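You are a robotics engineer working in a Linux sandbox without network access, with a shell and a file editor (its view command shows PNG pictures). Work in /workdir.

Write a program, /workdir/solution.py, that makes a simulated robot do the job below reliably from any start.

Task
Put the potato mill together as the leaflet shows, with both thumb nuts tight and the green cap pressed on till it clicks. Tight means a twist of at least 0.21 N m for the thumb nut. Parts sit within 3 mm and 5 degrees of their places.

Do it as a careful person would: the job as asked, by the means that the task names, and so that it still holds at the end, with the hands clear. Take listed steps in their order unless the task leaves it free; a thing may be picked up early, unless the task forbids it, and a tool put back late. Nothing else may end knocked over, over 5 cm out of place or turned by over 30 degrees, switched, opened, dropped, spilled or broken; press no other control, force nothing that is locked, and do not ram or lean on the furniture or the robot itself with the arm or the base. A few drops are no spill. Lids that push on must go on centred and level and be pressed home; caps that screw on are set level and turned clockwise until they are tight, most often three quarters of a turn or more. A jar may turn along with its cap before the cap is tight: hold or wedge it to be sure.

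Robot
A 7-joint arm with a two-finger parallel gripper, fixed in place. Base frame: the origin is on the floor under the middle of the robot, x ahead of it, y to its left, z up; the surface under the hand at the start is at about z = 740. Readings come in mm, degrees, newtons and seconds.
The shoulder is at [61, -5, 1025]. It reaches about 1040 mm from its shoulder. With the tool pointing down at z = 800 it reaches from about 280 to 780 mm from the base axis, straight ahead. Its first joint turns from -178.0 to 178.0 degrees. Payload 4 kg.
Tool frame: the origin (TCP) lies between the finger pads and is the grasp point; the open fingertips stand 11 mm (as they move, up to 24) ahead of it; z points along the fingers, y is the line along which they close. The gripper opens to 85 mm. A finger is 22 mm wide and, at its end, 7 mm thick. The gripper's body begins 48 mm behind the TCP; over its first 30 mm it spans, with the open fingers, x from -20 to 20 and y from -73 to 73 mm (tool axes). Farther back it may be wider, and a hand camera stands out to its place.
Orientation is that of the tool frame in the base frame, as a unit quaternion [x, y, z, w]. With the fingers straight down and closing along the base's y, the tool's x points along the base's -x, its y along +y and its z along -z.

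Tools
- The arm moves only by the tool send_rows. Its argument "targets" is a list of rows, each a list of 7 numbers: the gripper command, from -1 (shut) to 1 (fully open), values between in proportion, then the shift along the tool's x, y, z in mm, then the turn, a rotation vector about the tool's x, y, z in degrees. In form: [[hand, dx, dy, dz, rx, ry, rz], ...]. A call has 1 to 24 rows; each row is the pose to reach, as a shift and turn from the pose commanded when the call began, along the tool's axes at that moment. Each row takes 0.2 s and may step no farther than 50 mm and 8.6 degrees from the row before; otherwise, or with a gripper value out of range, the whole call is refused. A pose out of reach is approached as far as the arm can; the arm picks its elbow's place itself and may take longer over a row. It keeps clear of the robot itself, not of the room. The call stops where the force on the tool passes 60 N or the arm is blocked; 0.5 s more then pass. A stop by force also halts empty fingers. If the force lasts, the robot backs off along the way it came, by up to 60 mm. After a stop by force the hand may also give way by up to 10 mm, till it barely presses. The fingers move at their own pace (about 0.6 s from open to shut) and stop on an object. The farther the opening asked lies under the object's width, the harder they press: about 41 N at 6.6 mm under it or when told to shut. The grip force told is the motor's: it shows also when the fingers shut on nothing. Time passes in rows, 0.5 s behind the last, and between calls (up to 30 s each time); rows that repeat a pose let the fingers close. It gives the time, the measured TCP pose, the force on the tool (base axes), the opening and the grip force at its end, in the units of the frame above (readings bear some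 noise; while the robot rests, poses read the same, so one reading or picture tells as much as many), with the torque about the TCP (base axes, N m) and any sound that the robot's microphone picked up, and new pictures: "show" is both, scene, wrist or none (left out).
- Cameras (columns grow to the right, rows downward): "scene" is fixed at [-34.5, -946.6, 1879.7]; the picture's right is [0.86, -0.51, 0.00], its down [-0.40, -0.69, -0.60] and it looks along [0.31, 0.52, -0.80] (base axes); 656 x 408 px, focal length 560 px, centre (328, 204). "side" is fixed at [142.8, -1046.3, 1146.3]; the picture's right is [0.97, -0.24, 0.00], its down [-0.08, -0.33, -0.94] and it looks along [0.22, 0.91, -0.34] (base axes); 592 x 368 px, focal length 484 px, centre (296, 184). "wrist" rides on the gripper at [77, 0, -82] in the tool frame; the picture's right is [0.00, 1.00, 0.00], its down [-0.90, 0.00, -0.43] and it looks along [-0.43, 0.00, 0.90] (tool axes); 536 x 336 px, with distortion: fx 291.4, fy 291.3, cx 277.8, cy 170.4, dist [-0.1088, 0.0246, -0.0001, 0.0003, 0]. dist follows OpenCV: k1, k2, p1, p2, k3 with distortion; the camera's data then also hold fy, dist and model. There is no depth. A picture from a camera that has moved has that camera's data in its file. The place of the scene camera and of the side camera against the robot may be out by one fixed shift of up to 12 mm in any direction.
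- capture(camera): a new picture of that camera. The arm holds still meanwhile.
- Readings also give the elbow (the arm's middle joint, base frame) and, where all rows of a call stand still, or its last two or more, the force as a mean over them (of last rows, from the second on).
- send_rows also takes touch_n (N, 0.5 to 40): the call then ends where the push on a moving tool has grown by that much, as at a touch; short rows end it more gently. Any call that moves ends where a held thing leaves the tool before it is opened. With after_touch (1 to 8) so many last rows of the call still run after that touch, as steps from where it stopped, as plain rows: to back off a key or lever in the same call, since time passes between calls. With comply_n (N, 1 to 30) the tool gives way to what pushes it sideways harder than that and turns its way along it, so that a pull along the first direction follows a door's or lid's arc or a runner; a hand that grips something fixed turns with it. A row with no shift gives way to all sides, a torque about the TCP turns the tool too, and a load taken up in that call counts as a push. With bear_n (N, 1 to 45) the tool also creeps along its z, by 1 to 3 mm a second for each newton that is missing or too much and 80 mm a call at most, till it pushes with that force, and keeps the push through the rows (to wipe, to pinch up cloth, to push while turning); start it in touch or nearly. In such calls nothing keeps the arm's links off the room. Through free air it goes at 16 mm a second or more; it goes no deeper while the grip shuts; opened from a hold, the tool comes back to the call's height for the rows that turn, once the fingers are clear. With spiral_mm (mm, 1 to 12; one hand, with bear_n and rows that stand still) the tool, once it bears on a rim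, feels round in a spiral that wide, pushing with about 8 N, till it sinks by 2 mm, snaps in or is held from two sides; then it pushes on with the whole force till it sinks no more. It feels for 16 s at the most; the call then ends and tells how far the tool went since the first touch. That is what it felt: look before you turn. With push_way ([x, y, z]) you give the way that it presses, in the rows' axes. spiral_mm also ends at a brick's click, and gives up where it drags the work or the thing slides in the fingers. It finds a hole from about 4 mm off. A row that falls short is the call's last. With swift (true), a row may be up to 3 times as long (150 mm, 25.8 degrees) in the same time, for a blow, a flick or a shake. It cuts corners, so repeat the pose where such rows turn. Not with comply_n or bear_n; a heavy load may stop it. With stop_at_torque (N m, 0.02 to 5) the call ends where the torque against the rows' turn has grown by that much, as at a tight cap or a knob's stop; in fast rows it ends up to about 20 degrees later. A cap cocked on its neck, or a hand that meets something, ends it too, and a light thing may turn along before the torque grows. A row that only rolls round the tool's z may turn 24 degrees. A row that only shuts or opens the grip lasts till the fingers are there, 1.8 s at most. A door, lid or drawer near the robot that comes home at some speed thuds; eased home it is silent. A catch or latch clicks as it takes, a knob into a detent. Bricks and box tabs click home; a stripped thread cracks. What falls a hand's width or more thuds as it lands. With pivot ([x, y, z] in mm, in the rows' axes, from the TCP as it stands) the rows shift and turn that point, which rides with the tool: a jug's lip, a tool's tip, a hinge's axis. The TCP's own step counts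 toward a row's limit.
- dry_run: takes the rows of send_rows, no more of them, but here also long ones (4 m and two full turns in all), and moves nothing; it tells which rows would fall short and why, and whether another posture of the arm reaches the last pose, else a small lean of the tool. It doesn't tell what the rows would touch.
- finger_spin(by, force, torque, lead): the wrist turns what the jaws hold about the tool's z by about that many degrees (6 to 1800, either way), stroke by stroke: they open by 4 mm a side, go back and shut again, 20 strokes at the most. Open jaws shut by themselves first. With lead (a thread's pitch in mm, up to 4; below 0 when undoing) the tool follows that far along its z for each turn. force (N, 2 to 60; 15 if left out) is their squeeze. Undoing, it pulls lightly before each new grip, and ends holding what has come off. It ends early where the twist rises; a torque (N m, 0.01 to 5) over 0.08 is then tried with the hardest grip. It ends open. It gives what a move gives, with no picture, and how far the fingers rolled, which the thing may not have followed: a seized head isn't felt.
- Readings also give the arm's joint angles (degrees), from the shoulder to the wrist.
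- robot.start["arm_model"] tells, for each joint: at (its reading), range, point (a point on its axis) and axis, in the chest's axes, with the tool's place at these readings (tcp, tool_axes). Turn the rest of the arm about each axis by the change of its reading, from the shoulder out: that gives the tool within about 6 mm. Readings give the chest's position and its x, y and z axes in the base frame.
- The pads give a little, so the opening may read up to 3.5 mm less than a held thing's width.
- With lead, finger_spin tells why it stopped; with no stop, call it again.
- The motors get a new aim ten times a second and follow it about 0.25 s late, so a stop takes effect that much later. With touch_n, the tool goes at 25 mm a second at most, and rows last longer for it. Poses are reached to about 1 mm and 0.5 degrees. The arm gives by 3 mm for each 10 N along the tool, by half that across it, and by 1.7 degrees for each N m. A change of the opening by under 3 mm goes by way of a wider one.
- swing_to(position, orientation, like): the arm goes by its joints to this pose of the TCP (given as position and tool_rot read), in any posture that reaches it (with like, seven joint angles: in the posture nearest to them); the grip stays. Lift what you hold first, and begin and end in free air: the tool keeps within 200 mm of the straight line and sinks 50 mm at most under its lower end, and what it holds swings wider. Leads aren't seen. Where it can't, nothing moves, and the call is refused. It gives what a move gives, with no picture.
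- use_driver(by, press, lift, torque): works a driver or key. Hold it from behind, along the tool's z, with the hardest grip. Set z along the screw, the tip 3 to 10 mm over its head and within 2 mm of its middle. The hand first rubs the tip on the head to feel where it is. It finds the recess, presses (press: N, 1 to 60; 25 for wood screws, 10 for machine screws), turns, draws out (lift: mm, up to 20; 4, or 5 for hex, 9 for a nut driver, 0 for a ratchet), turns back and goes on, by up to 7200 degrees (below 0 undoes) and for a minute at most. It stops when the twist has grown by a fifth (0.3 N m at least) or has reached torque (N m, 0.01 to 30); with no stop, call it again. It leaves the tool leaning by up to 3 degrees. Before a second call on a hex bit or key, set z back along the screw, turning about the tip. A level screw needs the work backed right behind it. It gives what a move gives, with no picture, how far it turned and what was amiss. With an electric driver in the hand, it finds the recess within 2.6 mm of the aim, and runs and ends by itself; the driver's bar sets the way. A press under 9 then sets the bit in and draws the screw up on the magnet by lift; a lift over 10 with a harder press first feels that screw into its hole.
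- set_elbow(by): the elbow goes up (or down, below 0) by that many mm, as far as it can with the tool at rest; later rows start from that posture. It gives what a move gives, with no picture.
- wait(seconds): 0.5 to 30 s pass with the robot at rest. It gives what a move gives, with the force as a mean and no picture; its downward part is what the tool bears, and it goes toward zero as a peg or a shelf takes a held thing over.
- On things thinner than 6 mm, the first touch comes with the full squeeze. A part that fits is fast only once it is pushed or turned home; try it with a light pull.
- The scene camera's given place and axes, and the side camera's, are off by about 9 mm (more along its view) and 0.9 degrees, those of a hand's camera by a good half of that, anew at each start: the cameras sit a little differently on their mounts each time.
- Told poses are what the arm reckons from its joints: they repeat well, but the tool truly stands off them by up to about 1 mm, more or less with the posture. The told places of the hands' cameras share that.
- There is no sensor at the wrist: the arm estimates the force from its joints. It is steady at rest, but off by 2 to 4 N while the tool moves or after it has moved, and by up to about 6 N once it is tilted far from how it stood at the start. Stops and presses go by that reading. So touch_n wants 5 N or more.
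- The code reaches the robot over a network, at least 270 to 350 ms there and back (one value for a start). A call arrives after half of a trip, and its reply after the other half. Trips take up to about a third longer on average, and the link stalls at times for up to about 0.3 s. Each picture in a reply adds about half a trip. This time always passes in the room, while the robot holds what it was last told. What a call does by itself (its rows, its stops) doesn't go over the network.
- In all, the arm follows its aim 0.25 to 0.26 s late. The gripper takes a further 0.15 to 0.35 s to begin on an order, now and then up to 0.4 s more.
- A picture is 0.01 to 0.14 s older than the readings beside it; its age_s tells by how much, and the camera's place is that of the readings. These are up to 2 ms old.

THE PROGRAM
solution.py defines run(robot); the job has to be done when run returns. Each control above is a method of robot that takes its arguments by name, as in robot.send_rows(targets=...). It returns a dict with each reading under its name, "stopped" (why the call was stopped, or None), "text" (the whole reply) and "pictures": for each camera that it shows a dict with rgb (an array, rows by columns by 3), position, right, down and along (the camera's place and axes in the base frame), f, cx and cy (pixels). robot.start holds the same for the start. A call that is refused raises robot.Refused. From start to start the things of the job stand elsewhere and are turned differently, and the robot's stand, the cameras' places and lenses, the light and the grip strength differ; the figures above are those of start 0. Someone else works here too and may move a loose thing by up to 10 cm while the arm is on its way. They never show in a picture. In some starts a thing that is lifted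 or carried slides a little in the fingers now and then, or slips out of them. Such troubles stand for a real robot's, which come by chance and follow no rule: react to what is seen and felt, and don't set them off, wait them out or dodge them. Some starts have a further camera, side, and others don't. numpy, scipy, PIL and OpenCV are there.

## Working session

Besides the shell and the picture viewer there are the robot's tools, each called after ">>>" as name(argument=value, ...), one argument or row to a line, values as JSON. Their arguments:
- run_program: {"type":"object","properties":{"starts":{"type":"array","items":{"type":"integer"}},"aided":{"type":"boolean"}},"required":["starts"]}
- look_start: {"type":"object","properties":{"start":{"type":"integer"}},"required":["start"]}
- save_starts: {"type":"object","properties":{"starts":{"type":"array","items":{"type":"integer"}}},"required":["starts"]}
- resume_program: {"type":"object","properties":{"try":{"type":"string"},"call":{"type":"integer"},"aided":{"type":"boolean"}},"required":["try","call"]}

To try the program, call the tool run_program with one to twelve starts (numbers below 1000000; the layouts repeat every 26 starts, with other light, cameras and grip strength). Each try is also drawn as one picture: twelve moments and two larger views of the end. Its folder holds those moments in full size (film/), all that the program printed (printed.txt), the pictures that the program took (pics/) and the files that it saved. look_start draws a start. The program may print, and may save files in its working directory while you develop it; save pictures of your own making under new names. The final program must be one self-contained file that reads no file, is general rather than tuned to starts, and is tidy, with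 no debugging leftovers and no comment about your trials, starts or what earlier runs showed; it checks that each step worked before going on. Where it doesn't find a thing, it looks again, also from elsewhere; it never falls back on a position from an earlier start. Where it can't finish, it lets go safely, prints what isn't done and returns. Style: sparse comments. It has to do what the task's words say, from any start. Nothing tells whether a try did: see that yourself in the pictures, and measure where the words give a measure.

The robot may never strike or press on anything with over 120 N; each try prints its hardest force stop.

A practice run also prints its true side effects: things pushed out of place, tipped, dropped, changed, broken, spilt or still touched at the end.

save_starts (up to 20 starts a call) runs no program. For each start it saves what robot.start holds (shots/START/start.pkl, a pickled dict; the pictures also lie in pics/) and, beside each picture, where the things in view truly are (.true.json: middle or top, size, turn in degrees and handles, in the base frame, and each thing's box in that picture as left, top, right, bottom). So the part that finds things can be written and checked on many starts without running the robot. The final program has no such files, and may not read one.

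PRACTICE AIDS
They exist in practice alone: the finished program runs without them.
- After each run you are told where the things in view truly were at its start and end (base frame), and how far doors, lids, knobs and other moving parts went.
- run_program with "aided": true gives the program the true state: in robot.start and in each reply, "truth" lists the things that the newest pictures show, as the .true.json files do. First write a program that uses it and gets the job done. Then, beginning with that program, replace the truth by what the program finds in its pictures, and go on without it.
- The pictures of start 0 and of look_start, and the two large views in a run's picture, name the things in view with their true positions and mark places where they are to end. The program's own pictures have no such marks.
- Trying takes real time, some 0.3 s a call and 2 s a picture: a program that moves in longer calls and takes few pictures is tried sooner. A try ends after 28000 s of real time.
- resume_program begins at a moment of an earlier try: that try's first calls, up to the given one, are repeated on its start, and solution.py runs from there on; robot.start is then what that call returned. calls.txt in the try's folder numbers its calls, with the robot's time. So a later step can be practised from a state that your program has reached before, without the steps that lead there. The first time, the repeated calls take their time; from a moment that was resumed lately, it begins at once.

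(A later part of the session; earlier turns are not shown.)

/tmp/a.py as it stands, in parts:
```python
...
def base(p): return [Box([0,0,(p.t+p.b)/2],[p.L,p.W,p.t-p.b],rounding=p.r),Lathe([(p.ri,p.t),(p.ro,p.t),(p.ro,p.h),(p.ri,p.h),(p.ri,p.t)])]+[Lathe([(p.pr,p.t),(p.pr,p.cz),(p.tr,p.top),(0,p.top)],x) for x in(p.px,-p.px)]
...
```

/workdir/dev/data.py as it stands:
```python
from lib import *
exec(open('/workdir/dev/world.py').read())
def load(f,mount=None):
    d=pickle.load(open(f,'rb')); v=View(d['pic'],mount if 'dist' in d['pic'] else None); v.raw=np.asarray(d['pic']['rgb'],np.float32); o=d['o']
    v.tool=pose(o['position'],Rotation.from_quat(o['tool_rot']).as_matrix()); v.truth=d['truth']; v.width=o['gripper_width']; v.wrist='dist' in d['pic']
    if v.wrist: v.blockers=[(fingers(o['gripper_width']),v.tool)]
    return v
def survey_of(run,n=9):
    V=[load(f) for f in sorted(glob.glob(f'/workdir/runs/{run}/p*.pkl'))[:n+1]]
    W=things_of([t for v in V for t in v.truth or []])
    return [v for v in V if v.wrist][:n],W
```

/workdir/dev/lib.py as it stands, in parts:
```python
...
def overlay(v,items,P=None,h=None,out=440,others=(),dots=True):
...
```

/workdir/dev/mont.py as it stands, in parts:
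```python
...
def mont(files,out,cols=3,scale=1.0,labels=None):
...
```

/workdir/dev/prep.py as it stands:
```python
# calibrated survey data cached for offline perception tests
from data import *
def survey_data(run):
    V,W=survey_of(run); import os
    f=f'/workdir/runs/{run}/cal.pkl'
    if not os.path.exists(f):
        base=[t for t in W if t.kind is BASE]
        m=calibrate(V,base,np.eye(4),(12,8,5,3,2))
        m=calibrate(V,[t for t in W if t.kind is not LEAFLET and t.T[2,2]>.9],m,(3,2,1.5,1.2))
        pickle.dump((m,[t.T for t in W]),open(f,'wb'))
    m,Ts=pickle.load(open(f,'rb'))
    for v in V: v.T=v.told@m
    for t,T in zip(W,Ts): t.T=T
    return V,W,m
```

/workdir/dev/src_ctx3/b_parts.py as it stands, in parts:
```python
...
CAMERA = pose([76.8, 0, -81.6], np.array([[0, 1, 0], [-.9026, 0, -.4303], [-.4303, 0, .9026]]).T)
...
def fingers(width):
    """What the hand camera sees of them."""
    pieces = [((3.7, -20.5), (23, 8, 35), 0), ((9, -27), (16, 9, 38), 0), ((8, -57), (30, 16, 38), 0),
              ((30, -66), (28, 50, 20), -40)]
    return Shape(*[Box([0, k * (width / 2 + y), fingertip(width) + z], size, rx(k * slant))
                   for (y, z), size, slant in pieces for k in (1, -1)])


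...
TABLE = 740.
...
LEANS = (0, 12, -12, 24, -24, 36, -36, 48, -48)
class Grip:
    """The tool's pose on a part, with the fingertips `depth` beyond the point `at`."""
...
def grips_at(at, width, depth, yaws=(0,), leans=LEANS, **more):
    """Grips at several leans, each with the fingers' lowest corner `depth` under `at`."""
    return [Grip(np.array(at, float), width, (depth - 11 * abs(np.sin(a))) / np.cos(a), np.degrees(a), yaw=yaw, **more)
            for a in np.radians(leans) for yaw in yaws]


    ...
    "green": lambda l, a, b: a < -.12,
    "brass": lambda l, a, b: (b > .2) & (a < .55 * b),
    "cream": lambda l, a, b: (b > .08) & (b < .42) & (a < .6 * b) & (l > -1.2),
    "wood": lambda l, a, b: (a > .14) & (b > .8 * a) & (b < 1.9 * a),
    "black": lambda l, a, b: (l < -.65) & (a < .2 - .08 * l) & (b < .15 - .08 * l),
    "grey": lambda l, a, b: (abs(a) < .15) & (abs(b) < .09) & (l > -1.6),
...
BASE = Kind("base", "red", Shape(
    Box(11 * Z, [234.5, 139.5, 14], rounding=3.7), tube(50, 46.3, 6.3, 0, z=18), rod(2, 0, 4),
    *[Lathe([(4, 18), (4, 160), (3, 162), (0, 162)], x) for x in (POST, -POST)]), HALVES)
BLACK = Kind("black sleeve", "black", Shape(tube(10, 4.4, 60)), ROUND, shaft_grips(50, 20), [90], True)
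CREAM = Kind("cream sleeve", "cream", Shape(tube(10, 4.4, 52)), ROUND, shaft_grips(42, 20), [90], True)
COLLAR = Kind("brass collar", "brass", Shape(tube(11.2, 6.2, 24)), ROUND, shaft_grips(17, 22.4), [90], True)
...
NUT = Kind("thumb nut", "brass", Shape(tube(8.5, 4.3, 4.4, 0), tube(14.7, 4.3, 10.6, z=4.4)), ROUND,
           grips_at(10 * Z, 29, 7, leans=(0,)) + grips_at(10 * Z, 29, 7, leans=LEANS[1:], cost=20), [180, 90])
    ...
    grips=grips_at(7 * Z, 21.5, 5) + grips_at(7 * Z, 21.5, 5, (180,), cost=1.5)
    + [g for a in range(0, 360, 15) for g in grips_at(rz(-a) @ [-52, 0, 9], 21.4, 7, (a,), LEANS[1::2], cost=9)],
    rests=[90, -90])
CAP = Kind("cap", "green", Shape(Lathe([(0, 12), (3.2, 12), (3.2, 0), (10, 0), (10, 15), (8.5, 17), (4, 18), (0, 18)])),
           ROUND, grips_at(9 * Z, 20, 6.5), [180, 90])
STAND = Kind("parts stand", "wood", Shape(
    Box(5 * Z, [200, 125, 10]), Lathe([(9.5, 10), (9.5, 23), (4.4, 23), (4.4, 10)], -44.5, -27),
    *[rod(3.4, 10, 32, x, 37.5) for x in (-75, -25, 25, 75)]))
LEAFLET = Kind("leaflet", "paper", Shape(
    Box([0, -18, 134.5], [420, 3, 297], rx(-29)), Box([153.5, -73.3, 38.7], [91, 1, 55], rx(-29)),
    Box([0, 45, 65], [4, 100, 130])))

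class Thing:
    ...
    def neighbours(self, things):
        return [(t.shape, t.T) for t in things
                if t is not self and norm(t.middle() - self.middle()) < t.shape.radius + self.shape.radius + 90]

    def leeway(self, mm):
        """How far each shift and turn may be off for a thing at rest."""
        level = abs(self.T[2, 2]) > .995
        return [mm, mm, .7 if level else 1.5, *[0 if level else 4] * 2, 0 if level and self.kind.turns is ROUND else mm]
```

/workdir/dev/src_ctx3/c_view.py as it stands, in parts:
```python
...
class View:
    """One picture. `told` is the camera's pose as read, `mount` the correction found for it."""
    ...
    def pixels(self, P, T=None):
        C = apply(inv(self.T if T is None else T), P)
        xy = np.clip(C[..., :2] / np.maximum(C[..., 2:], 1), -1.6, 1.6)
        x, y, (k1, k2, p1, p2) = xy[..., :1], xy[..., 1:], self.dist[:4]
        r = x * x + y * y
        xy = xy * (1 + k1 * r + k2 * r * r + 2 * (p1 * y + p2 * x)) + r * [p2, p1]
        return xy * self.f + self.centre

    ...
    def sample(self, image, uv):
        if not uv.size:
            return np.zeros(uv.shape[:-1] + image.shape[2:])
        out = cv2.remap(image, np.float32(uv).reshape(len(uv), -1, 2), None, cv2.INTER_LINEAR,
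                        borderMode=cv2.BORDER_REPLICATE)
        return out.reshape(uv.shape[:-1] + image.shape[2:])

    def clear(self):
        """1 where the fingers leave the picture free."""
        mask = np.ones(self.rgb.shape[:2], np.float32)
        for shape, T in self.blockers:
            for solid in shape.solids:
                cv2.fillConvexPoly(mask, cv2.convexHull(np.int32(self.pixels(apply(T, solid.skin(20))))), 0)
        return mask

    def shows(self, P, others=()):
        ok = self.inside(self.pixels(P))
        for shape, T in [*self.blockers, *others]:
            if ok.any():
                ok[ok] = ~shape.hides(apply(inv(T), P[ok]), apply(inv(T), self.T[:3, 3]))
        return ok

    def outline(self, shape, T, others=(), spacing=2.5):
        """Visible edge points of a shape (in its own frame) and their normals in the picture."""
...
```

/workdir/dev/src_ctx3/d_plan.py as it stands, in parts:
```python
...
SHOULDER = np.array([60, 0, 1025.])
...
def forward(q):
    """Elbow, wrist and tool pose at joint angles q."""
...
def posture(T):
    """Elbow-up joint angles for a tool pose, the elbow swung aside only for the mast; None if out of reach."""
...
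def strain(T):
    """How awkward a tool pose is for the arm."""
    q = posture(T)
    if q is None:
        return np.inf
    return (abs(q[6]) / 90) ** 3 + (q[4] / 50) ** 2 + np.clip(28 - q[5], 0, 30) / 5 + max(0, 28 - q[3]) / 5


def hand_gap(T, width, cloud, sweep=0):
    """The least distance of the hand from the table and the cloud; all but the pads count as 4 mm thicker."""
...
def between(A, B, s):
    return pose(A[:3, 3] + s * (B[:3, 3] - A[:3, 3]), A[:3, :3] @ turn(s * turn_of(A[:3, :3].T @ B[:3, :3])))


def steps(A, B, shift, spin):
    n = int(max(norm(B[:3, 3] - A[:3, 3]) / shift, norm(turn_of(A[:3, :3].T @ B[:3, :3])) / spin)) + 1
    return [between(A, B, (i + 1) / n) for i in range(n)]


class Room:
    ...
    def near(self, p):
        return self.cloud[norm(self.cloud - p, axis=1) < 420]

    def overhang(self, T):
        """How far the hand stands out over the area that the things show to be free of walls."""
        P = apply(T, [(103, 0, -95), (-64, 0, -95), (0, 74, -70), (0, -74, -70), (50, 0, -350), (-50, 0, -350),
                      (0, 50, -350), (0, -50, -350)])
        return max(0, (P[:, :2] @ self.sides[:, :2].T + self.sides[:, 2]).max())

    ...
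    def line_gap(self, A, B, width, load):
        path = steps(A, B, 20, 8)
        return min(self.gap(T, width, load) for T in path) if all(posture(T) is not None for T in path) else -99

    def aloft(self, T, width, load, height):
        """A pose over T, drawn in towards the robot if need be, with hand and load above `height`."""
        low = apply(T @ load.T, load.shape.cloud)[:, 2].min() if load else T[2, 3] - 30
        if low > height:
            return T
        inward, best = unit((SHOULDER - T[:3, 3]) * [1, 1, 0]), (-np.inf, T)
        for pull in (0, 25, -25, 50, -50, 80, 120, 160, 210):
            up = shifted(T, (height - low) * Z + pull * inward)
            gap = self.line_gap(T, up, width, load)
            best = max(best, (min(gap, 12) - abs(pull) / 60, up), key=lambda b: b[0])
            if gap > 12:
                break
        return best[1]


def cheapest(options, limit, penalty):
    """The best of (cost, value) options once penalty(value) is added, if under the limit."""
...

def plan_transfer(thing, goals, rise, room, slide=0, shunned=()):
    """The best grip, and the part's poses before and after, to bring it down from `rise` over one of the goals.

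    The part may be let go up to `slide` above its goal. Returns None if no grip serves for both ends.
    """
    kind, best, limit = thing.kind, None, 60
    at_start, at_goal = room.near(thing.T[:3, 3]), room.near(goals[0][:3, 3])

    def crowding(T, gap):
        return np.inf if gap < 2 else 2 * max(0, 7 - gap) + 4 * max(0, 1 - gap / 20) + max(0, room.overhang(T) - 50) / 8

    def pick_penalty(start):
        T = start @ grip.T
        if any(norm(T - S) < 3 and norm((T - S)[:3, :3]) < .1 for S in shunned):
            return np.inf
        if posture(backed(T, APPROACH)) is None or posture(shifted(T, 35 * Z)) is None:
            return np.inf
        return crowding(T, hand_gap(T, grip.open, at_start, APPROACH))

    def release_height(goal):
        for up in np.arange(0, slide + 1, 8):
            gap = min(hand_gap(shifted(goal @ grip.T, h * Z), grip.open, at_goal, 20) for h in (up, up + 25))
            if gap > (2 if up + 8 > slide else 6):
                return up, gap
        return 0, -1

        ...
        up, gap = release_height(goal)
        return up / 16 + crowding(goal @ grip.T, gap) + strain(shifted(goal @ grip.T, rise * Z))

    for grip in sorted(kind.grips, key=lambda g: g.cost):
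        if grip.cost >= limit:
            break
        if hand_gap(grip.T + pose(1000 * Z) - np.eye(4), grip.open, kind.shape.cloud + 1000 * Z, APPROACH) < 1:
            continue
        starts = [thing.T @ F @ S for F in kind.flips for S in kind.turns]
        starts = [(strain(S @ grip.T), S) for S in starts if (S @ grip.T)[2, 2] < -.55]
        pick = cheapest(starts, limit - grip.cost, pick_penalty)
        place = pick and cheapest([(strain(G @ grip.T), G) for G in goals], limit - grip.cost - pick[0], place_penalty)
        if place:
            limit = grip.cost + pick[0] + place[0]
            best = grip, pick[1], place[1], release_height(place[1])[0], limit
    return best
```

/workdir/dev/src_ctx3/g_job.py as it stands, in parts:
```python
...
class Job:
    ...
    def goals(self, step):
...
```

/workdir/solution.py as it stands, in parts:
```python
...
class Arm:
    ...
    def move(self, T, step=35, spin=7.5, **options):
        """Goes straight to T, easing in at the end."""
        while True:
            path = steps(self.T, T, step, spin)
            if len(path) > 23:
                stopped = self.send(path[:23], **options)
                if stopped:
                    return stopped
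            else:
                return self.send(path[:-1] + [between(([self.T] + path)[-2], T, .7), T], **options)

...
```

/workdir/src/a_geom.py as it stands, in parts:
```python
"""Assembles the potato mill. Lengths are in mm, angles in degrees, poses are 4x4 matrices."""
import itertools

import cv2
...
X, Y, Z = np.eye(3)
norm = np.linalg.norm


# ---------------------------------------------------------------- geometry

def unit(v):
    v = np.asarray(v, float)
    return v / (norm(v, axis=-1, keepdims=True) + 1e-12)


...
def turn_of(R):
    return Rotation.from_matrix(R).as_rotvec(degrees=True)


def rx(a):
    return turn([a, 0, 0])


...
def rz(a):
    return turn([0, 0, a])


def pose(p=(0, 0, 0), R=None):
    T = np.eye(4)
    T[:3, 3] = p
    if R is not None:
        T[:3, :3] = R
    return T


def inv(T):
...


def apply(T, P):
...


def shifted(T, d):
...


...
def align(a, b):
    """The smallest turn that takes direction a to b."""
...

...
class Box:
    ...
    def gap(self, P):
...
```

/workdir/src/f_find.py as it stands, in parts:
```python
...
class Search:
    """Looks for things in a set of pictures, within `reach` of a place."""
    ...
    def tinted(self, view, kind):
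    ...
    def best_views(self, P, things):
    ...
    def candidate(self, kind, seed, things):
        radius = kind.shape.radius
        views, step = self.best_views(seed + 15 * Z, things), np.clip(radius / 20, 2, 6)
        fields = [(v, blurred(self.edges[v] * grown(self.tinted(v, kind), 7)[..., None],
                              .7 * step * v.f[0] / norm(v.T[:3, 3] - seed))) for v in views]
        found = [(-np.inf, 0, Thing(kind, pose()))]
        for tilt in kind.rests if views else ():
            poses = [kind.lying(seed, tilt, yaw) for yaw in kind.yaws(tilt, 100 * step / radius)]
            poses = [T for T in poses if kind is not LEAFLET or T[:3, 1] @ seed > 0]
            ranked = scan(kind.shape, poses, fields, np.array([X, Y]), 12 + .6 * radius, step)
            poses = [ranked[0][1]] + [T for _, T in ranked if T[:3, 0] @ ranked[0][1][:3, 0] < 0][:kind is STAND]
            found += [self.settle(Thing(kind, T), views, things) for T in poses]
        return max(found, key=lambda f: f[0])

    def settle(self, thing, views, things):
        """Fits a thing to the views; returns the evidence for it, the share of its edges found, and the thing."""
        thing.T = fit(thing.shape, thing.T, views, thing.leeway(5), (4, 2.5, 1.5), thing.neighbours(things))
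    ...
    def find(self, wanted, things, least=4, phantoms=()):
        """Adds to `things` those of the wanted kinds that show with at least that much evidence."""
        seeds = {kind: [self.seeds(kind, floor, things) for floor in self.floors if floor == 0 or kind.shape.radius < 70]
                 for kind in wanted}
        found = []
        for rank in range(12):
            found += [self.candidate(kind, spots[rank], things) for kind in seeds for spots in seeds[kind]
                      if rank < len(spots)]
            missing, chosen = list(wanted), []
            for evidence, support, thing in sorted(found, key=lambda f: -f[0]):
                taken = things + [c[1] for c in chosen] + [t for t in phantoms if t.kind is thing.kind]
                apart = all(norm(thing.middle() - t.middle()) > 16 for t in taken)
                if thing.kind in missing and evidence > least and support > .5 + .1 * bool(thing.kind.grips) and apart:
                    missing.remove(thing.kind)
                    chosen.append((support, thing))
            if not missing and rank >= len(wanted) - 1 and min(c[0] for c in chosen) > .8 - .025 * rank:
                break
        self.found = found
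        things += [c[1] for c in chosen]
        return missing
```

View /workdir/view/a.png

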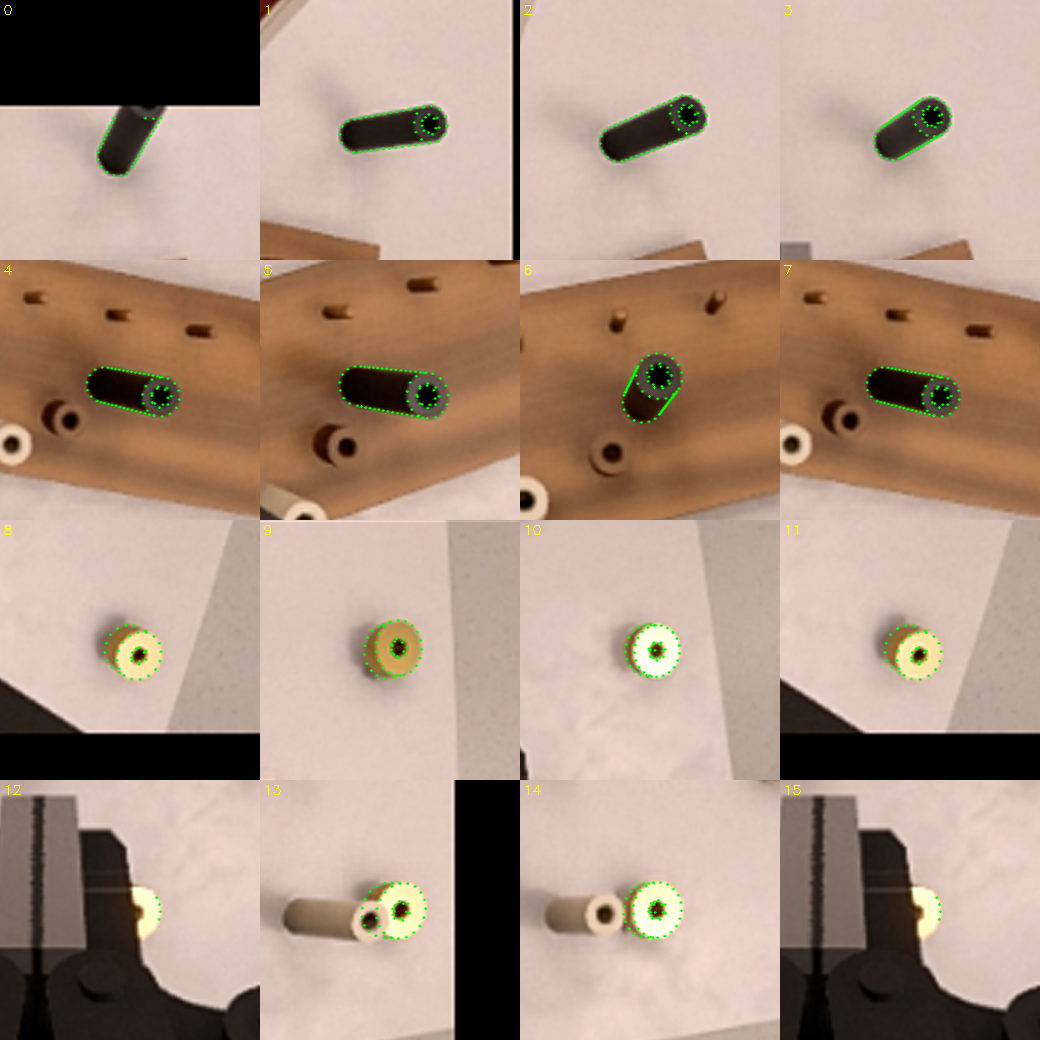

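```bash
cd /workdir && export OMP_NUM_THREADS=1 OPENBLAS_NUM_THREADS=1 && cat > dev/t2.py <<'E'
from prep import *
np.set_printoptions(precision=2,suppress=True,linewidth=200)
for s in range(12):
    V,W,m=survey_data(f'008_start{s}'); base=[t for t in W if t.kind is BASE][0]
    S=Search(V,base.T[:3,3],620); out=[]
    for t in W:
        if t.kind in (BLACK,NUT,COLLAR,CAP,CREAM) or t.kind is STAND and s in (0,8):
            fr=[];cs=[]
            for v in S.best_views(t.T[:3,3]+15*Z,[w for w in W if w is not t]):
                P=apply(t.T,t.shape.middle+(t.shape.cloud-t.shape.middle)*.75); P=P[v.shows(P,t.neighbours(W))]
                if len(P)<10: continue
                uv=v.pixels(P); fr.append(v.sample(np.float32(S.tinted(v,t.kind)),uv).mean()); cs.append(np.median(v.sample(np.moveaxis(S.colours[v],0,2).astype(np.float32).copy(),uv),0))
            if fr and (min(fr)<.45 or t.kind is STAND): i=np.argmin(fr); print(s,t.kind.name,t.T[2,3].round(),np.array(fr),cs[i])
E
python dev/t2.py
```

```text
0 parts stand 740.0 [0.98 1.   1.   1.  ] [-0.59  0.26  0.37]
1 cream sleeve 750.0 [0.   0.36 0.64 0.46] [-0.75  0.17  0.26]
2 cream sleeve 740.0 [0.44 0.97 0.97 0.94] [-1.42  0.09  0.16]
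3 cream sleeve 750.0 [0.93 0.37 0.7  0.73] [-0.68  0.19  0.28]
6 thumb nut 740.0 [0.98 0.22] [ 0.36 -0.02  0.09]
8 brass collar 740.0 [0.99 0.94 0.85 0.31] [-0.2   0.05  0.19]
8 black sleeve 750.0 [0.3  0.28 0.66] [-2.56  0.56  0.35]
8 thumb nut 740.0 [0.97 1.   0.2 ] [ 0.31 -0.07  0.11]
8 thumb nut 740.0 [0.71 0.31] [ 0.34 -0.03  0.18]
8 parts stand 740.0 [0.99 0.99 1.  ] [-0.52  0.24  0.35]
```

```bash
cd /workdir && python - <<'E'
p='src/b_parts.py'; s=open(p).read()
s=s.replace('''"brass": lambda l, a, b: (b > .2) & (a < .55 * b),''','''"brass": lambda l, a, b: (b > .18) & (a < .55 * b) | (l > .2) & (a < .01) & (b > .05),''')
s=s.replace('''(b < .42) & (a < .6 * b) & (l > -1.2),''','''(b < .42) & (a < .68 * b) & (l > -1.4),''')
s=s.replace('''(a < .2 - .08 * l) & (b < .15 - .08 * l),''','''(a < .2 - .08 * l) & (b < .15 - .08 * l) | (l < -2) & (a < .75),''')
s=s.replace('''    + [g for a in range(0, 360, 15) for g in grips_at(rz(-a) @ [-52, 0, 9], 21.4, 7, (a,), LEANS[1::2], cost=9)],
''','''    + [g for a in range(0, 360, 15) for g in grips_at(rz(-a) @ [-52, 0, 9], 21.4, 7, (a,), LEANS[1::2], cost=9)]
    + [Grip(rz(-a) @ [52, 0, 39.5], 21.8, 0, lean, yaw=a, cost=25) for a in (90, -90) for lean in (45, -45)],
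''')
s=s.replace('''    def leeway(self, mm):''','''    def upright(self):
        return max((self.T @ F)[2, 2] for F in self.kind.flips) > .9

    def leeway(self, mm):''')
open(p,'w').write(s)

p='src/f_find.py'; s=open(p).read()
s=s.replace('''            poses = [ranked[0][1]] + [T for _, T in ranked if T[:3, 0] @ ranked[0][1][:3, 0] < 0][:kind is STAND]
''','''            poses = [ranked[0][1]]
            if kind is STAND:
                poses.append(poses[0] @ pose(R=rz(180)))
            if kind is LEAFLET:
                poses += [poses[0] @ pose(7 * d) for d in (X, -X, Y, -Y)]
''')
s=s.replace("        self.found = found\n","        self.found = found  # DEV\n")
open(p,'w').write(s)
E
export OMP_NUM_THREADS=1 OPENBLAS_NUM_THREADS=1
(python dev/findtest.py 008_start{0,1,2,3,4,5} > view/ft_a.txt 2>&1 &) ; python dev/findtest.py 008_start{6,7,8,9,10,11} > view/ft_b.txt 2>&1; sleep 10; cat view/ft_a.txt view/ft_b.txt
```

```text
008_start0
     leaflet err 5.0 0.1 ev [37.64  0.66] rival [-43.74   0.08]
  t 32
008_start1
  t 35
008_start2
     thumb nut err 0.0 0.0 ev [12.08  0.83] rival [6.53 0.55]
     thumb nut err 0.0 0.0 ev [10.78  0.87] rival [6.53 0.55]
    missing ['black sleeve'] 6.5
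    BAD spindle err 4.9 8.6 ev [55.41  0.78] rival [-19.97   0.26]
  t 44
008_start3
     leaflet err 3.4 0.0 ev [75.89  0.84] rival [0 0]
  t 41
008_start4
     leaflet err 3.1 0.2 ev [54.35  0.77] rival [-76.22   0.16]
  t 38
008_start5
  t 37
008_start6
  t 34
008_start7
  t 39
008_start8
     leaflet err 3.8 0.4 ev [51.7   0.75] rival [-9.4   0.28]
  t 36
008_start9
     leaflet err 2.8 0.5 ev [50.62  0.77] rival [-7.6   0.25]
  t 40
008_start10
    BAD leaflet err 6.6 0.5 ev [67.37  0.8 ] rival [0 0]
  t 39
008_start11
    BAD leaflet err 10.8 0.3 ev [50.05  0.73] rival [0 0]
     cream sleeve err 3.2 0.7 ev [24.57  0.87] rival [0 0]
  t 39
```

```bash
cd /workdir && export OMP_NUM_THREADS=1 OPENBLAS_NUM_THREADS=1 && cat > dev/t2.py <<'E'
from prep import *
ims=[]
for run in ('008_start10','008_start0','008_start11','008_start8'):
    V,W,m=survey_data(run); base=[t for t in W if t.kind is BASE][0]
    S=Search(V,base.T[:3,3],620); things=[base]; S.find([LEAFLET],things,4); L=things[-1]
    w=[w for w in W if w.kind is LEAFLET][0]; _,W0=survey_of(run); off=base.T[:3,3]-[t for t in W0 if t.kind is BASE][0].T[:3,3]
    w.T=shifted(w.T,off)
    print(off.round(1),(inv(w.T)@L.T)[:3,3].round(1))
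    for P in ([153.5,-73.3,38.7],[-200,-88,10],[-190,50,250],[190,50,250]):
        P=apply(w.T,P); v=S.best_views(P-15*Z+5*unit(-P),[])
        if v: ims.append(overlay(v[-1],[(w.shape,w.T)],P=P,h=50,out=300))
        else: ims.append(np.zeros((300,300,3),np.uint8))
mont(ims,'/workdir/view/a.png',4)
E
python dev/t2.py
```

```text
[ 0.5 -1.4  0. ] [-6.8 -0.3  0.6]
[ 1.2 -0.4  0. ] [-4.1  2.1 -0.8]
[-1.8  0.4  0. ] [-10.1   0.2   2. ]
[-1.3  0.7  0. ] [-1.9 -0.3  2.1]
```

View /workdir/view/a.png

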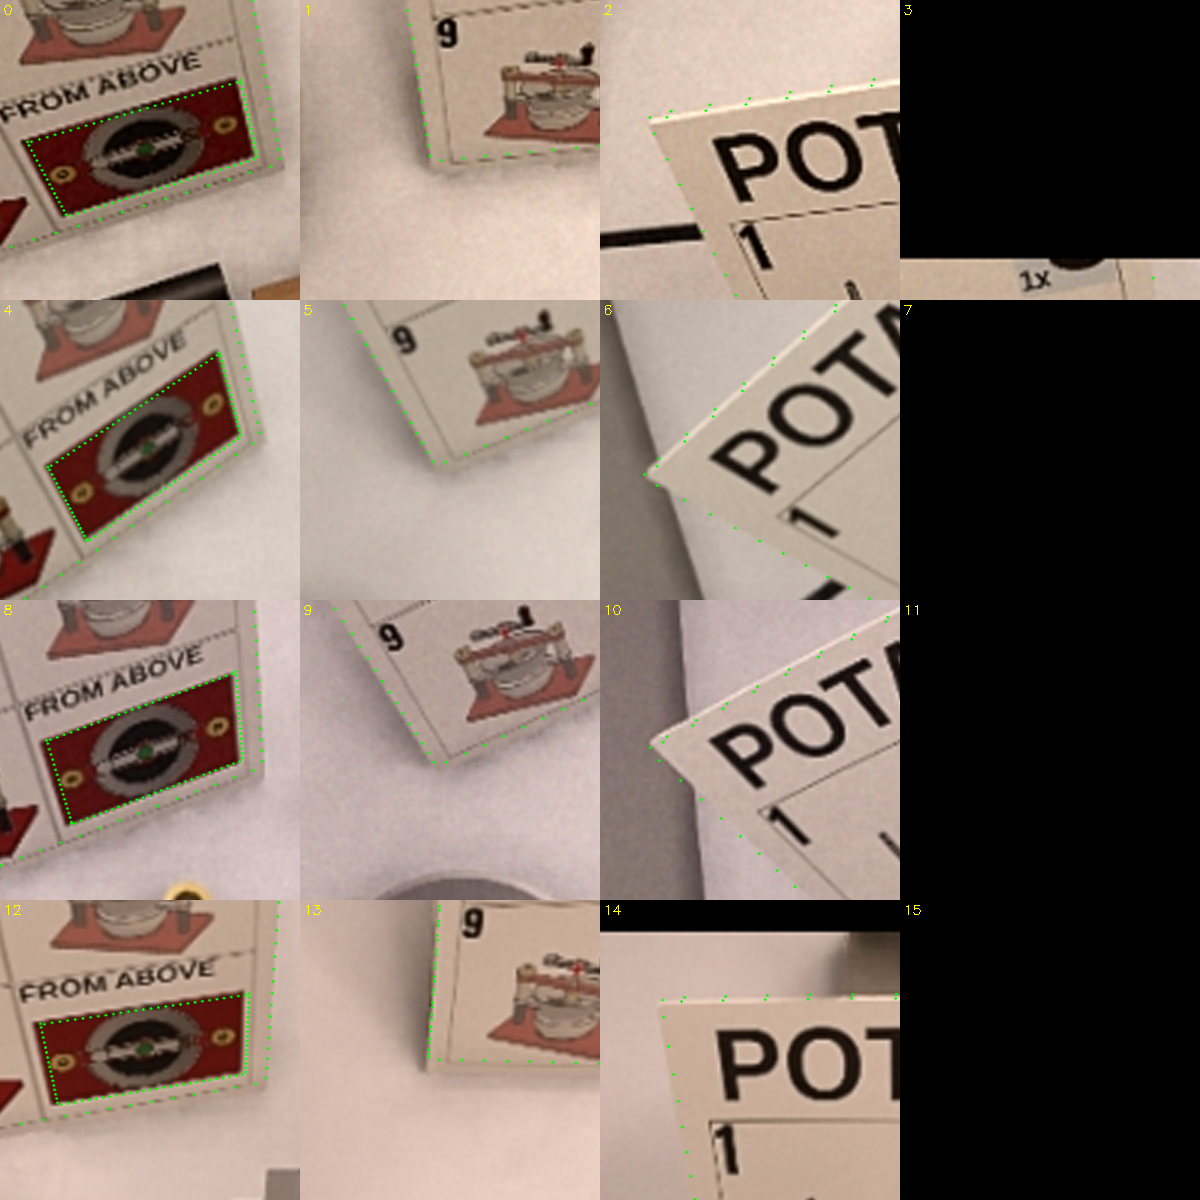

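```bash
cd /workdir && python - <<'E'
p='src/b_parts.py'; s=open(p).read()
s=s.replace('''    Box([0, -18, 134.5], [420, 3, 297], rx(-29)), Box([153.5, -73.3, 38.7], [91, 1, 55], rx(-29)),
    Box([0, 45, 65], [4, 100, 130])))''','''    Box([0, -19, 132.7], [420, 3, 301], rx(-29)), Box([0, -27.3, 121.4], [408, .1, 264.5], rx(-29)),
    Box([152.7, -73.5, 38.8], [93, .1, 55.5], rx(-29)), Box([0, 45, 65], [4, 100, 130])))''')
open(p,'w').write(s)

p='src/d_plan.py'; s=open(p).read()
s=s.replace('''    def aloft(self, T''','''    def free_spots(self, kind, outline):
        """The roomiest spots of the table within an outline of places where things have stood."""
        sides = ConvexHull(outline[:, :2]).equations
        xs, ys = (np.arange(a, b, 30) for a, b in zip(outline.min(0)[:2], outline.max(0)[:2]))
        spots = [np.array([x, y, TABLE]) for x in xs for y in ys if (sides @ [x, y, 1]).max() < -kind.shape.radius]
        tall = .6 * np.minimum(self.cloud[:, 2] - TABLE, 150)

        def worth(p):
            free = (norm((self.cloud - p)[:, :2], axis=1) - tall).min() - kind.shape.radius
            return min(free, 70) - abs(norm((p - SHOULDER)[:2]) - 500) / 6 if free > 5 else -np.inf

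        chosen = []
        for p in sorted(spots, key=worth, reverse=True):
            if len(chosen) < 3 and worth(p) > -np.inf and all(norm(p - c) > 80 for c in chosen):
                chosen.append(p)
        return chosen

    def aloft(self, T''')
s=s.replace('''def plan_transfer(thing, goals, rise, room, slide=0, shunned=()):
    """The best grip, and the part's poses before and after, to bring it down from `rise` over one of the goals.
''','''Plan = collections.namedtuple("Plan", "cost thing grip start goal release")


def plan_transfer(thing, goals, rise, room, slide=0, shunned=()):
    """The best grip, and the part's poses before and after, to bring it down from `rise` over one of the goals.
''')
s=s.replace('''        starts = [thing.T @ F @ S for F in kind.flips for S in kind.turns]
        starts = [(strain(S @ grip.T), S) for S in starts if (S @ grip.T)[2, 2] < -.55]
        pick = cheapest(starts, limit - grip.cost, pick_penalty)
        place = pick and cheapest([(strain(G @ grip.T), G) for G in goals], limit - grip.cost - pick[0], place_penalty)
        if place:
            limit = grip.cost + pick[0] + place[0]
            best = grip, pick[1], place[1], release_height(place[1])[0], limit
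    return best
''','''        starts = [thing.T @ F @ S for F in kind.flips for S in kind.turns]
        pick = cheapest(strained(starts), limit - grip.cost, pick_penalty)
        place = pick and cheapest(strained(goals), limit - grip.cost - pick[0], place_penalty)
        if place:
            limit = grip.cost + pick[0] + place[0]
            best = Plan(limit, thing, grip, pick[1], place[1], release_height(place[1])[0])
    return best


def plan_stroke(nut, room):
    """The widest swing of the hand round a nut, as a grip and its tool poses in the tightening sense."""
    cloud, options = room.near(nut.T[:3, 3]), []
    for grip in nut.kind.grips[:7]:
        ring = [nut.T @ pose(R=rz(-a)) @ grip.T for a in range(0, 360, 8)]
        costs = [strain(T) for T in ring]
        costs = np.array([c + max(0, 6 - hand_gap(T, grip.open, cloud)) / 2 if c < 6 else np.inf
                          for c, T in zip(costs, ring)])
        for first, length in itertools.product(range(len(ring)), range(4, 25)):
            run = (first + np.arange(length)) % len(ring)
            if costs[run].max() < 5 and min(hand_gap(ring[i], grip.open, cloud) for i in run[[0, -1]]) > 1:
                options.append((length - abs(grip.lean) / 3 - costs[run].mean(), grip, [ring[i] for i in run]))
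    if not options:
        raise Failed("the hand has no room to turn it")
    return max(options, key=lambda o: o[0])[1:]
''')
s=s.replace('''    def pick_penalty(start):''','''    def strained(poses):
        return [(strain(P @ grip.T), P) for P in poses if P[2, :3] @ grip.T[:3, 2] < -.55]

    def pick_penalty(start):''')
s=s.replace('''        costs = [strain(T) for T in ring]
        costs = np.array([c + max(0, 6 - hand_gap(T, grip.open, cloud)) / 2 if c < 6 else np.inf
                          for c, T in zip(costs, ring)])
''','''        costs = np.array([strain(T) if hand_gap(T, grip.open, cloud) > 1.5 else np.inf for T in ring])
''').replace(''' and min(hand_gap(ring[i], grip.open, cloud) for i in run[[0, -1]]) > 1:''',':')
open(p,'w').write(s)
p='src/a_geom.py'; s=open(p).read()
s=s.replace("import itertools\n","import collections\nimport itertools\n")
s=s.replace('''norm = np.linalg.norm

''','''norm = np.linalg.norm


class Failed(Exception):
    pass

''',1)
open(p,'w').write(s)
E
cat > src/e_arm.py <<'E'


# ---------------------------------------------------------------- moving the arm

class Arm:
    def __init__(self, robot):
        self.robot, self.hand, self.mount, self.bias = robot, 1., np.eye(4), np.zeros(3)
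        self.loaded, self.heard = False, ""
        self.note(robot.start)

    def note(self, reply):
        """Takes in a reply's readings and returns why the call was stopped, if it was."""
        self.reply, self.q, self.width = reply, np.array(reply["joint angles"]), reply["gripper_width"]
        self.T = pose(reply["position"] + self.bias, Rotation.from_quat(reply["tool_rot"]).as_matrix())
        self.heard += "".join(line for line in reply["text"].splitlines() if line.startswith("heard"))
        if self.loaded and (self.width < 1 or "left the tool" in (reply["stopped"] or "")):
            self.loaded = False
            raise Failed("it slipped out of the fingers")
        return reply["stopped"]

    def send(self, path, **options):
        rows = [[self.hand, *map(float, M[:3, 3]), *map(float, turn_of(M[:3, :3]))] for M in inv(self.T) @ path]
        try:
            return self.note(self.robot.send_rows(targets=rows, show="none", **options))
        except self.robot.Refused as why:
            raise Failed(f"a move was refused: {why}")

    def move(self, T, step=35, spin=7.5, **options):
        """Goes straight to T, easing in at the end."""
        path = steps(self.T, T, step, spin)
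        path.insert(-1, between(([self.T] + path)[-2], T, .7))
        for first in range(0, len(path), 24):
            stopped = self.send([between(self.T, path[first], .5)][:bool(first)] + path[first:first + 23], **options)
            if stopped or first + 23 >= len(path):
                return stopped

    def set_fingers(self, width):
        self.hand, self.loaded = float(np.clip(width / 42.5 - 1, -1, 1)), False
        self.send([self.T])

    def check(self, stopped, T):
        if stopped and norm(self.T[:3, 3] - T[:3, 3]) > 10:
            raise Failed(f"the arm was stopped: {stopped}")

    def swing(self, T):
        q = posture(T)
        if q is None:
            raise Failed("a pose is out of reach")
        try:
            self.check(self.note(self.robot.swing_to(position=(T[:3, 3] - self.bias).tolist(), like=q.tolist(),
                                                     orientation=Rotation.from_matrix(T[:3, :3]).as_quat().tolist())), T)
        except self.robot.Refused:
            for P in [forward(j)[2] for j in np.linspace(self.q, q, 5)[1:-1]] + [T]:
                self.check(self.move(P), P)

    def travel(self, T, room, load=None):
        """Goes to T over the top of things, or straight if it is near and the way is clear."""
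        over = None
        if len(steps(self.T, T, 35, 7.5)) > 4 or room.line_gap(self.T, T, self.width, load) < 8:
            for height in TABLE + np.array([125, 170, 205, 250, 295]):
                up, over = (room.aloft(P, self.width, load, height) for P in (self.T, T))
                a, b = posture(up), posture(over)
                if a is not None and b is not None and all(
                        room.gap(forward(q)[2], self.width, load) > 18 for q in np.linspace(a, b, 25)[1:-1]):
                    break
            if up is not self.T:
                self.check(self.move(up, 25 if load else 35), up)
            self.swing(over)
        if over is not T:
            self.check(self.move(T), T)

    def look(self):
        view = View(self.robot.capture(camera="wrist")["pictures"]["wrist"], self.mount)
        offset = (view.told @ inv(CAMERA))[:3, 3] - self.T[:3, 3]
        self.bias, self.T = self.bias + offset, shifted(self.T, offset)
        view.blockers = [(fingers(self.width), self.T)]
        return view

    def viewpoint(self, target, eye, twist, room):
        """A tool pose that aims the camera at the target from about `eye`, the last joint near `twist`."""
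        def penalty(T):
            return np.inf if room.gap(T, self.width) < 25 or room.overhang(T) > 60 else 0

        options = []
        for pull in (0, 50, 100, 160, 230, -50, -100):
            at = eye - pull * unit((eye - SHOULDER) * [1, 1, 0])
            for roll in range(0, 360, 15):
                T = pose(at, align(Z, target - at) @ rz(roll)) @ inv(CAMERA)
                cost = strain(T) + abs(pull) / 12
                if cost < np.inf:
                    options.append((cost + abs(posture(T)[6] - twist) / 15, T))
        best = cheapest(options, 99, penalty)
        return best and best[1]
E
python - <<'E'
p='/workdir/src/e_arm.py'; s=open(p).read()
s=s.replace('''        path = steps(self.T, T, step, spin)
        path.insert(-1, between(([self.T] + path)[-2], T, .7))
        for first in range(0, len(path), 24):
            stopped = self.send([between(self.T, path[first], .5)][:bool(first)] + path[first:first + 23], **options)
            if stopped or first + 23 >= len(path):
                return stopped
''','''        for _ in range(12):
            path = steps(self.T, T, step, spin)
            if len(path) < 24:
                return self.send(path[:-1] + [between(([self.T] + path)[-2], T, .7), T], **options)
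            stopped = self.send(path[:22], **options)
            if stopped:
                return stopped
        return "it makes no headway"
''')
open(p,'w').write(s)
E
grep -n "heard" runs/011_start6/log.txt | cut -c1-400; grep -n "heard" runs/011_start0/log.txt | cut -c1-400
```

```text
498:  #344 send_rows {'bear_n': 30, 'n': 8, 'to': [-1.0, 0.0, 0.0, 0.0, 0.0, 0.0, 0.0]} t 1074.2 p [47.8, 472.3, 931.4] F [0, -1, 30] w 19.2 q [89, 31, -3, 87, 0, 65, -10]  heard: snap
```

```bash
cd /workdir && grep -A9 '===== \(cap\|crank\)' <(grep -v '^  #' runs/011_start6/log.txt) | cut -c1-190; grep -A9 '===== cap' <(grep -v '^  #' runs/011_start1/log.txt) | cut -c1-190; sed -n '490,500p' runs/011_start6/log.txt | cut -c1-250
```

```text
===== crank 303 None
pick crank lean 0.0 support 0.77 moved [1.38, -0.19, 0.0] TRUE-est [-0.1, 1.9, 0.0] c [416.0, 339.0, 765.0] yaw -179.0/-178.8 tilt 0/0.0 foot [740.0, 790.0]
at grasp [-0.61, 0.15, 0.51] [-0.23, -0.23, -0.05]
width 22.0 21.5
in hand 0.76 shift [-0.11, 0.36, 0.02] turn [0.28, 0.62, 0.21] TRUE-est [0.6, 1.2, 0.9] c [48.0, 467.0, 966.0] yaw -9.0/-8.9 tilt 0/0.8 foot [941.0, 991.0]
mate 0.0 [-0.01, -0.05, 0.0] [0.01, -0.0, -0.58] TRUE-est [0.3, 2.3, -0.2] c [47.0, 468.0, 872.0] yaw 172.0/170.7 tilt 0/0.6 foot [825.0, 920.0]
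in hand 0.75 shift [-0.61, -0.08, 0.25] turn [0.42, -6.59, -0.25] TRUE-est [2.6, 1.1, 1.4] c [47.0, 467.0, 958.0] yaw -9.0/-9.1 tilt 1/6.9 foot [932.0, 984.0]
mate 0.0 [0.0, 0.0, 0.0] [0.0, 0.0, 0.0] TRUE-est [0.3, 2.3, -0.2] c [47.0, 468.0, 872.0] yaw 172.0/170.7 tilt 0/0.6 foot [825.0, 920.0]
before entry [-0.54, -0.3, -0.4]
down None left 1.95 rise 25.76 [-0.34, 0.1]
--
===== cap 325 None
pick cap lean 0.0 support 0.67 moved [0.46, 0.14, 0.0] TRUE-est [0.1, 1.5, 0.0] c [67.0, 620.0, 749.0] yaw -77.0/-137.0 tilt 0/0.0 foot [740.0, 758.0]
at grasp [0.62, -0.79, -0.04] [0.08, -0.21, -0.07]
width 19.6 20
in hand 0.72 shift [-0.9, 0.17, 2.0] turn [0.06, 1.45, -0.0] TRUE-est [0.3, 2.4, 2.6] c [44.0, 445.0, 951.0] yaw -38.0/-98.3 tilt 0/1.4 foot [942.0, 960.0]
mate 0.77 [-0.21, 0.4, 0.0] [-0.17, -0.02, -0.22] TRUE-est [0.5, 1.7, -0.2] c [47.0, 468.0, 872.0] yaw 170.0/170.5 tilt 0/0.5 foot [825.0, 920.0]
in hand 0.76 shift [-0.21, -0.0, 0.81] turn [-0.13, 3.36, 0.01] TRUE-est [0.7, 2.8, 2.7] c [48.0, 469.0, 943.0] yaw -38.0/-98.3 tilt 2/3.1 foot [934.0, 953.0]
mate 0.79 [0.33, 0.63, 0.0] [0.43, 0.04, -0.36] TRUE-est [0.2, 1.4, -0.2] c [47.0, 468.0, 872.0] yaw 170.0/170.1 tilt 0/0.8 foot [825.0, 920.0]
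before entry [-0.33, -0.29, 0.05]
down None left 0.71 rise 11.76 [0.07, -0.09]
===== cap 321 None
pick cap lean -12.0 support 0.76 moved [-0.06, -0.57, 0.0] TRUE-est [-0.9, 2.2, 0.0] c [-88.0, 293.0, 749.0] yaw 179.0/-121.0 tilt 0/0.0 foot [740.0, 758.0]
at grasp [-0.07, -0.32, -0.08] [0.39, 0.35, -0.04]
width 19.1 20
in hand 0.69 shift [-1.08, 0.49, 1.69] turn [-0.13, -1.3, 0.02] TRUE-est [-0.6, 3.4, 2.0] c [47.0, 458.0, 952.0] yaw -171.0/-110.8 tilt 0/1.3 foot [942.0, 961.0]
mate 0.86 [-0.16, -0.66, 0.0] [0.19, -0.14, -0.91] TRUE-est [-0.5, 2.2, -0.7] c [55.0, 478.0, 872.0] yaw -21.0/158.9 tilt 0/0.2 foot [825.0, 920.0]
in hand 0.71 shift [-0.51, 0.07, 1.14] turn [-0.15, 1.05, 0.03] TRUE-est [-0.2, 4.5, 2.4] c [55.0, 480.0, 943.0] yaw -172.0/-111.3 tilt 1/0.9 foot [934.0, 952.0]
mate 0.82 [-0.05, -0.06, 0.0] [-0.1, 0.04, -0.1] TRUE-est [-0.5, 2.1, -0.7] c [55.0, 478.0, 872.0] yaw -21.0/158.8 tilt 0/0.2 foot [825.0, 920.0]
before entry [0.38, -0.66, -0.29]
down None left 2.43 rise 11.82 [0.08, 0.34]
in hand 0.76 shift [-0.21, -0.0, 0.81] turn [-0.13, 3.36, 0.01] TRUE-est [0.7, 2.8, 2.7] c [48.0, 469.0, 943.0] yaw -38.0/-98.3 tilt 2/3.1 foot [934.0, 953.0]
mate 0.79 [0.33, 0.63, 0.0] [0.43, 0.04, -0.36] TRUE-est [0.2, 1.4, -0.2] c [47.0, 468.0, 872.0] yaw 170.0/170.1 tilt 0/0.8 foot [825.0, 920.0]
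  #340 send_rows {'n': 3, 'to': [-1.0, 1.3, 0.1, 7.7, 0.4, -3.1, 0.2]} t 1066.1 p [47.7, 471.3, 954.2] F [-2, 1, 0] w 19.6 q [89, 30, -2, 85, 0, 70, -10]  
before entry [-0.33, -0.29, 0.05]
  #341 send_rows {'touch_n': 10, 'n': 8, 'to': [-1.0, 1.1, 0.4, 11.0, -0.4, -0.3, -0.3]} t 1068.6 p [48.0, 471.7, 942.5] F [-2, 2, 2] w 19.6 q [89, 30, -2, 86, 0, 68, -10]  
  #342 send_rows {'touch_n': 18, 'n': 2, 'to': [-1.0, -0.3, 0.0, -1.9, 0.2, -0.1, 0.2]} t 1069.9 p [48.0, 471.7, 944.9] F [-2, 1, 0] w 19.6 q [89, 31, -2, 85, 0, 70, -10]  
  #343 send_rows {'touch_n': 12, 'n': 5, 'to': [-1.0, 0.4, 0.1, 6.5, 0.1, 0.4, 0.2]} t 1071.8 p [48.1, 471.5, 939.1] F [-2, 2, 1] w 19.6 q [89, 31, -2, 86, 0, 68, -10]  
down None left 0.71 rise 11.76 [0.07, -0.09]
  #344 send_rows {'bear_n': 30, 'n': 8, 'to': [-1.0, 0.0, 0.0, 0.0, 0.0, 0.0, 0.0]} t 1074.2 p [47.8, 472.3, 931.4] F [0, -1, 30] w 19.2 q [89, 31, -3, 87, 0, 65, -10]  heard: snap
  #345 send_rows {'n': 1, 'to': [-0.2, 0.0, 0.0, 0.0, 0.0, 0.0, 0.0]} t 1076.6 p [47.5, 472.4, 932.9] F [-1, 2, 0] w 34.4 q [89, 30, -3, 87, 0, 66, -10]  
  #346 send_rows {'n': 7, 'to': [-0.2, -0.0, 0.0, -60.0, 0.0, 0.0, 0.0]} t 1078.8 p [49.0, 474.0, 974.8] F [-1, 2, -2] w 34.4 q [88, 29, -3, 82, 0, 74, -10]  
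```

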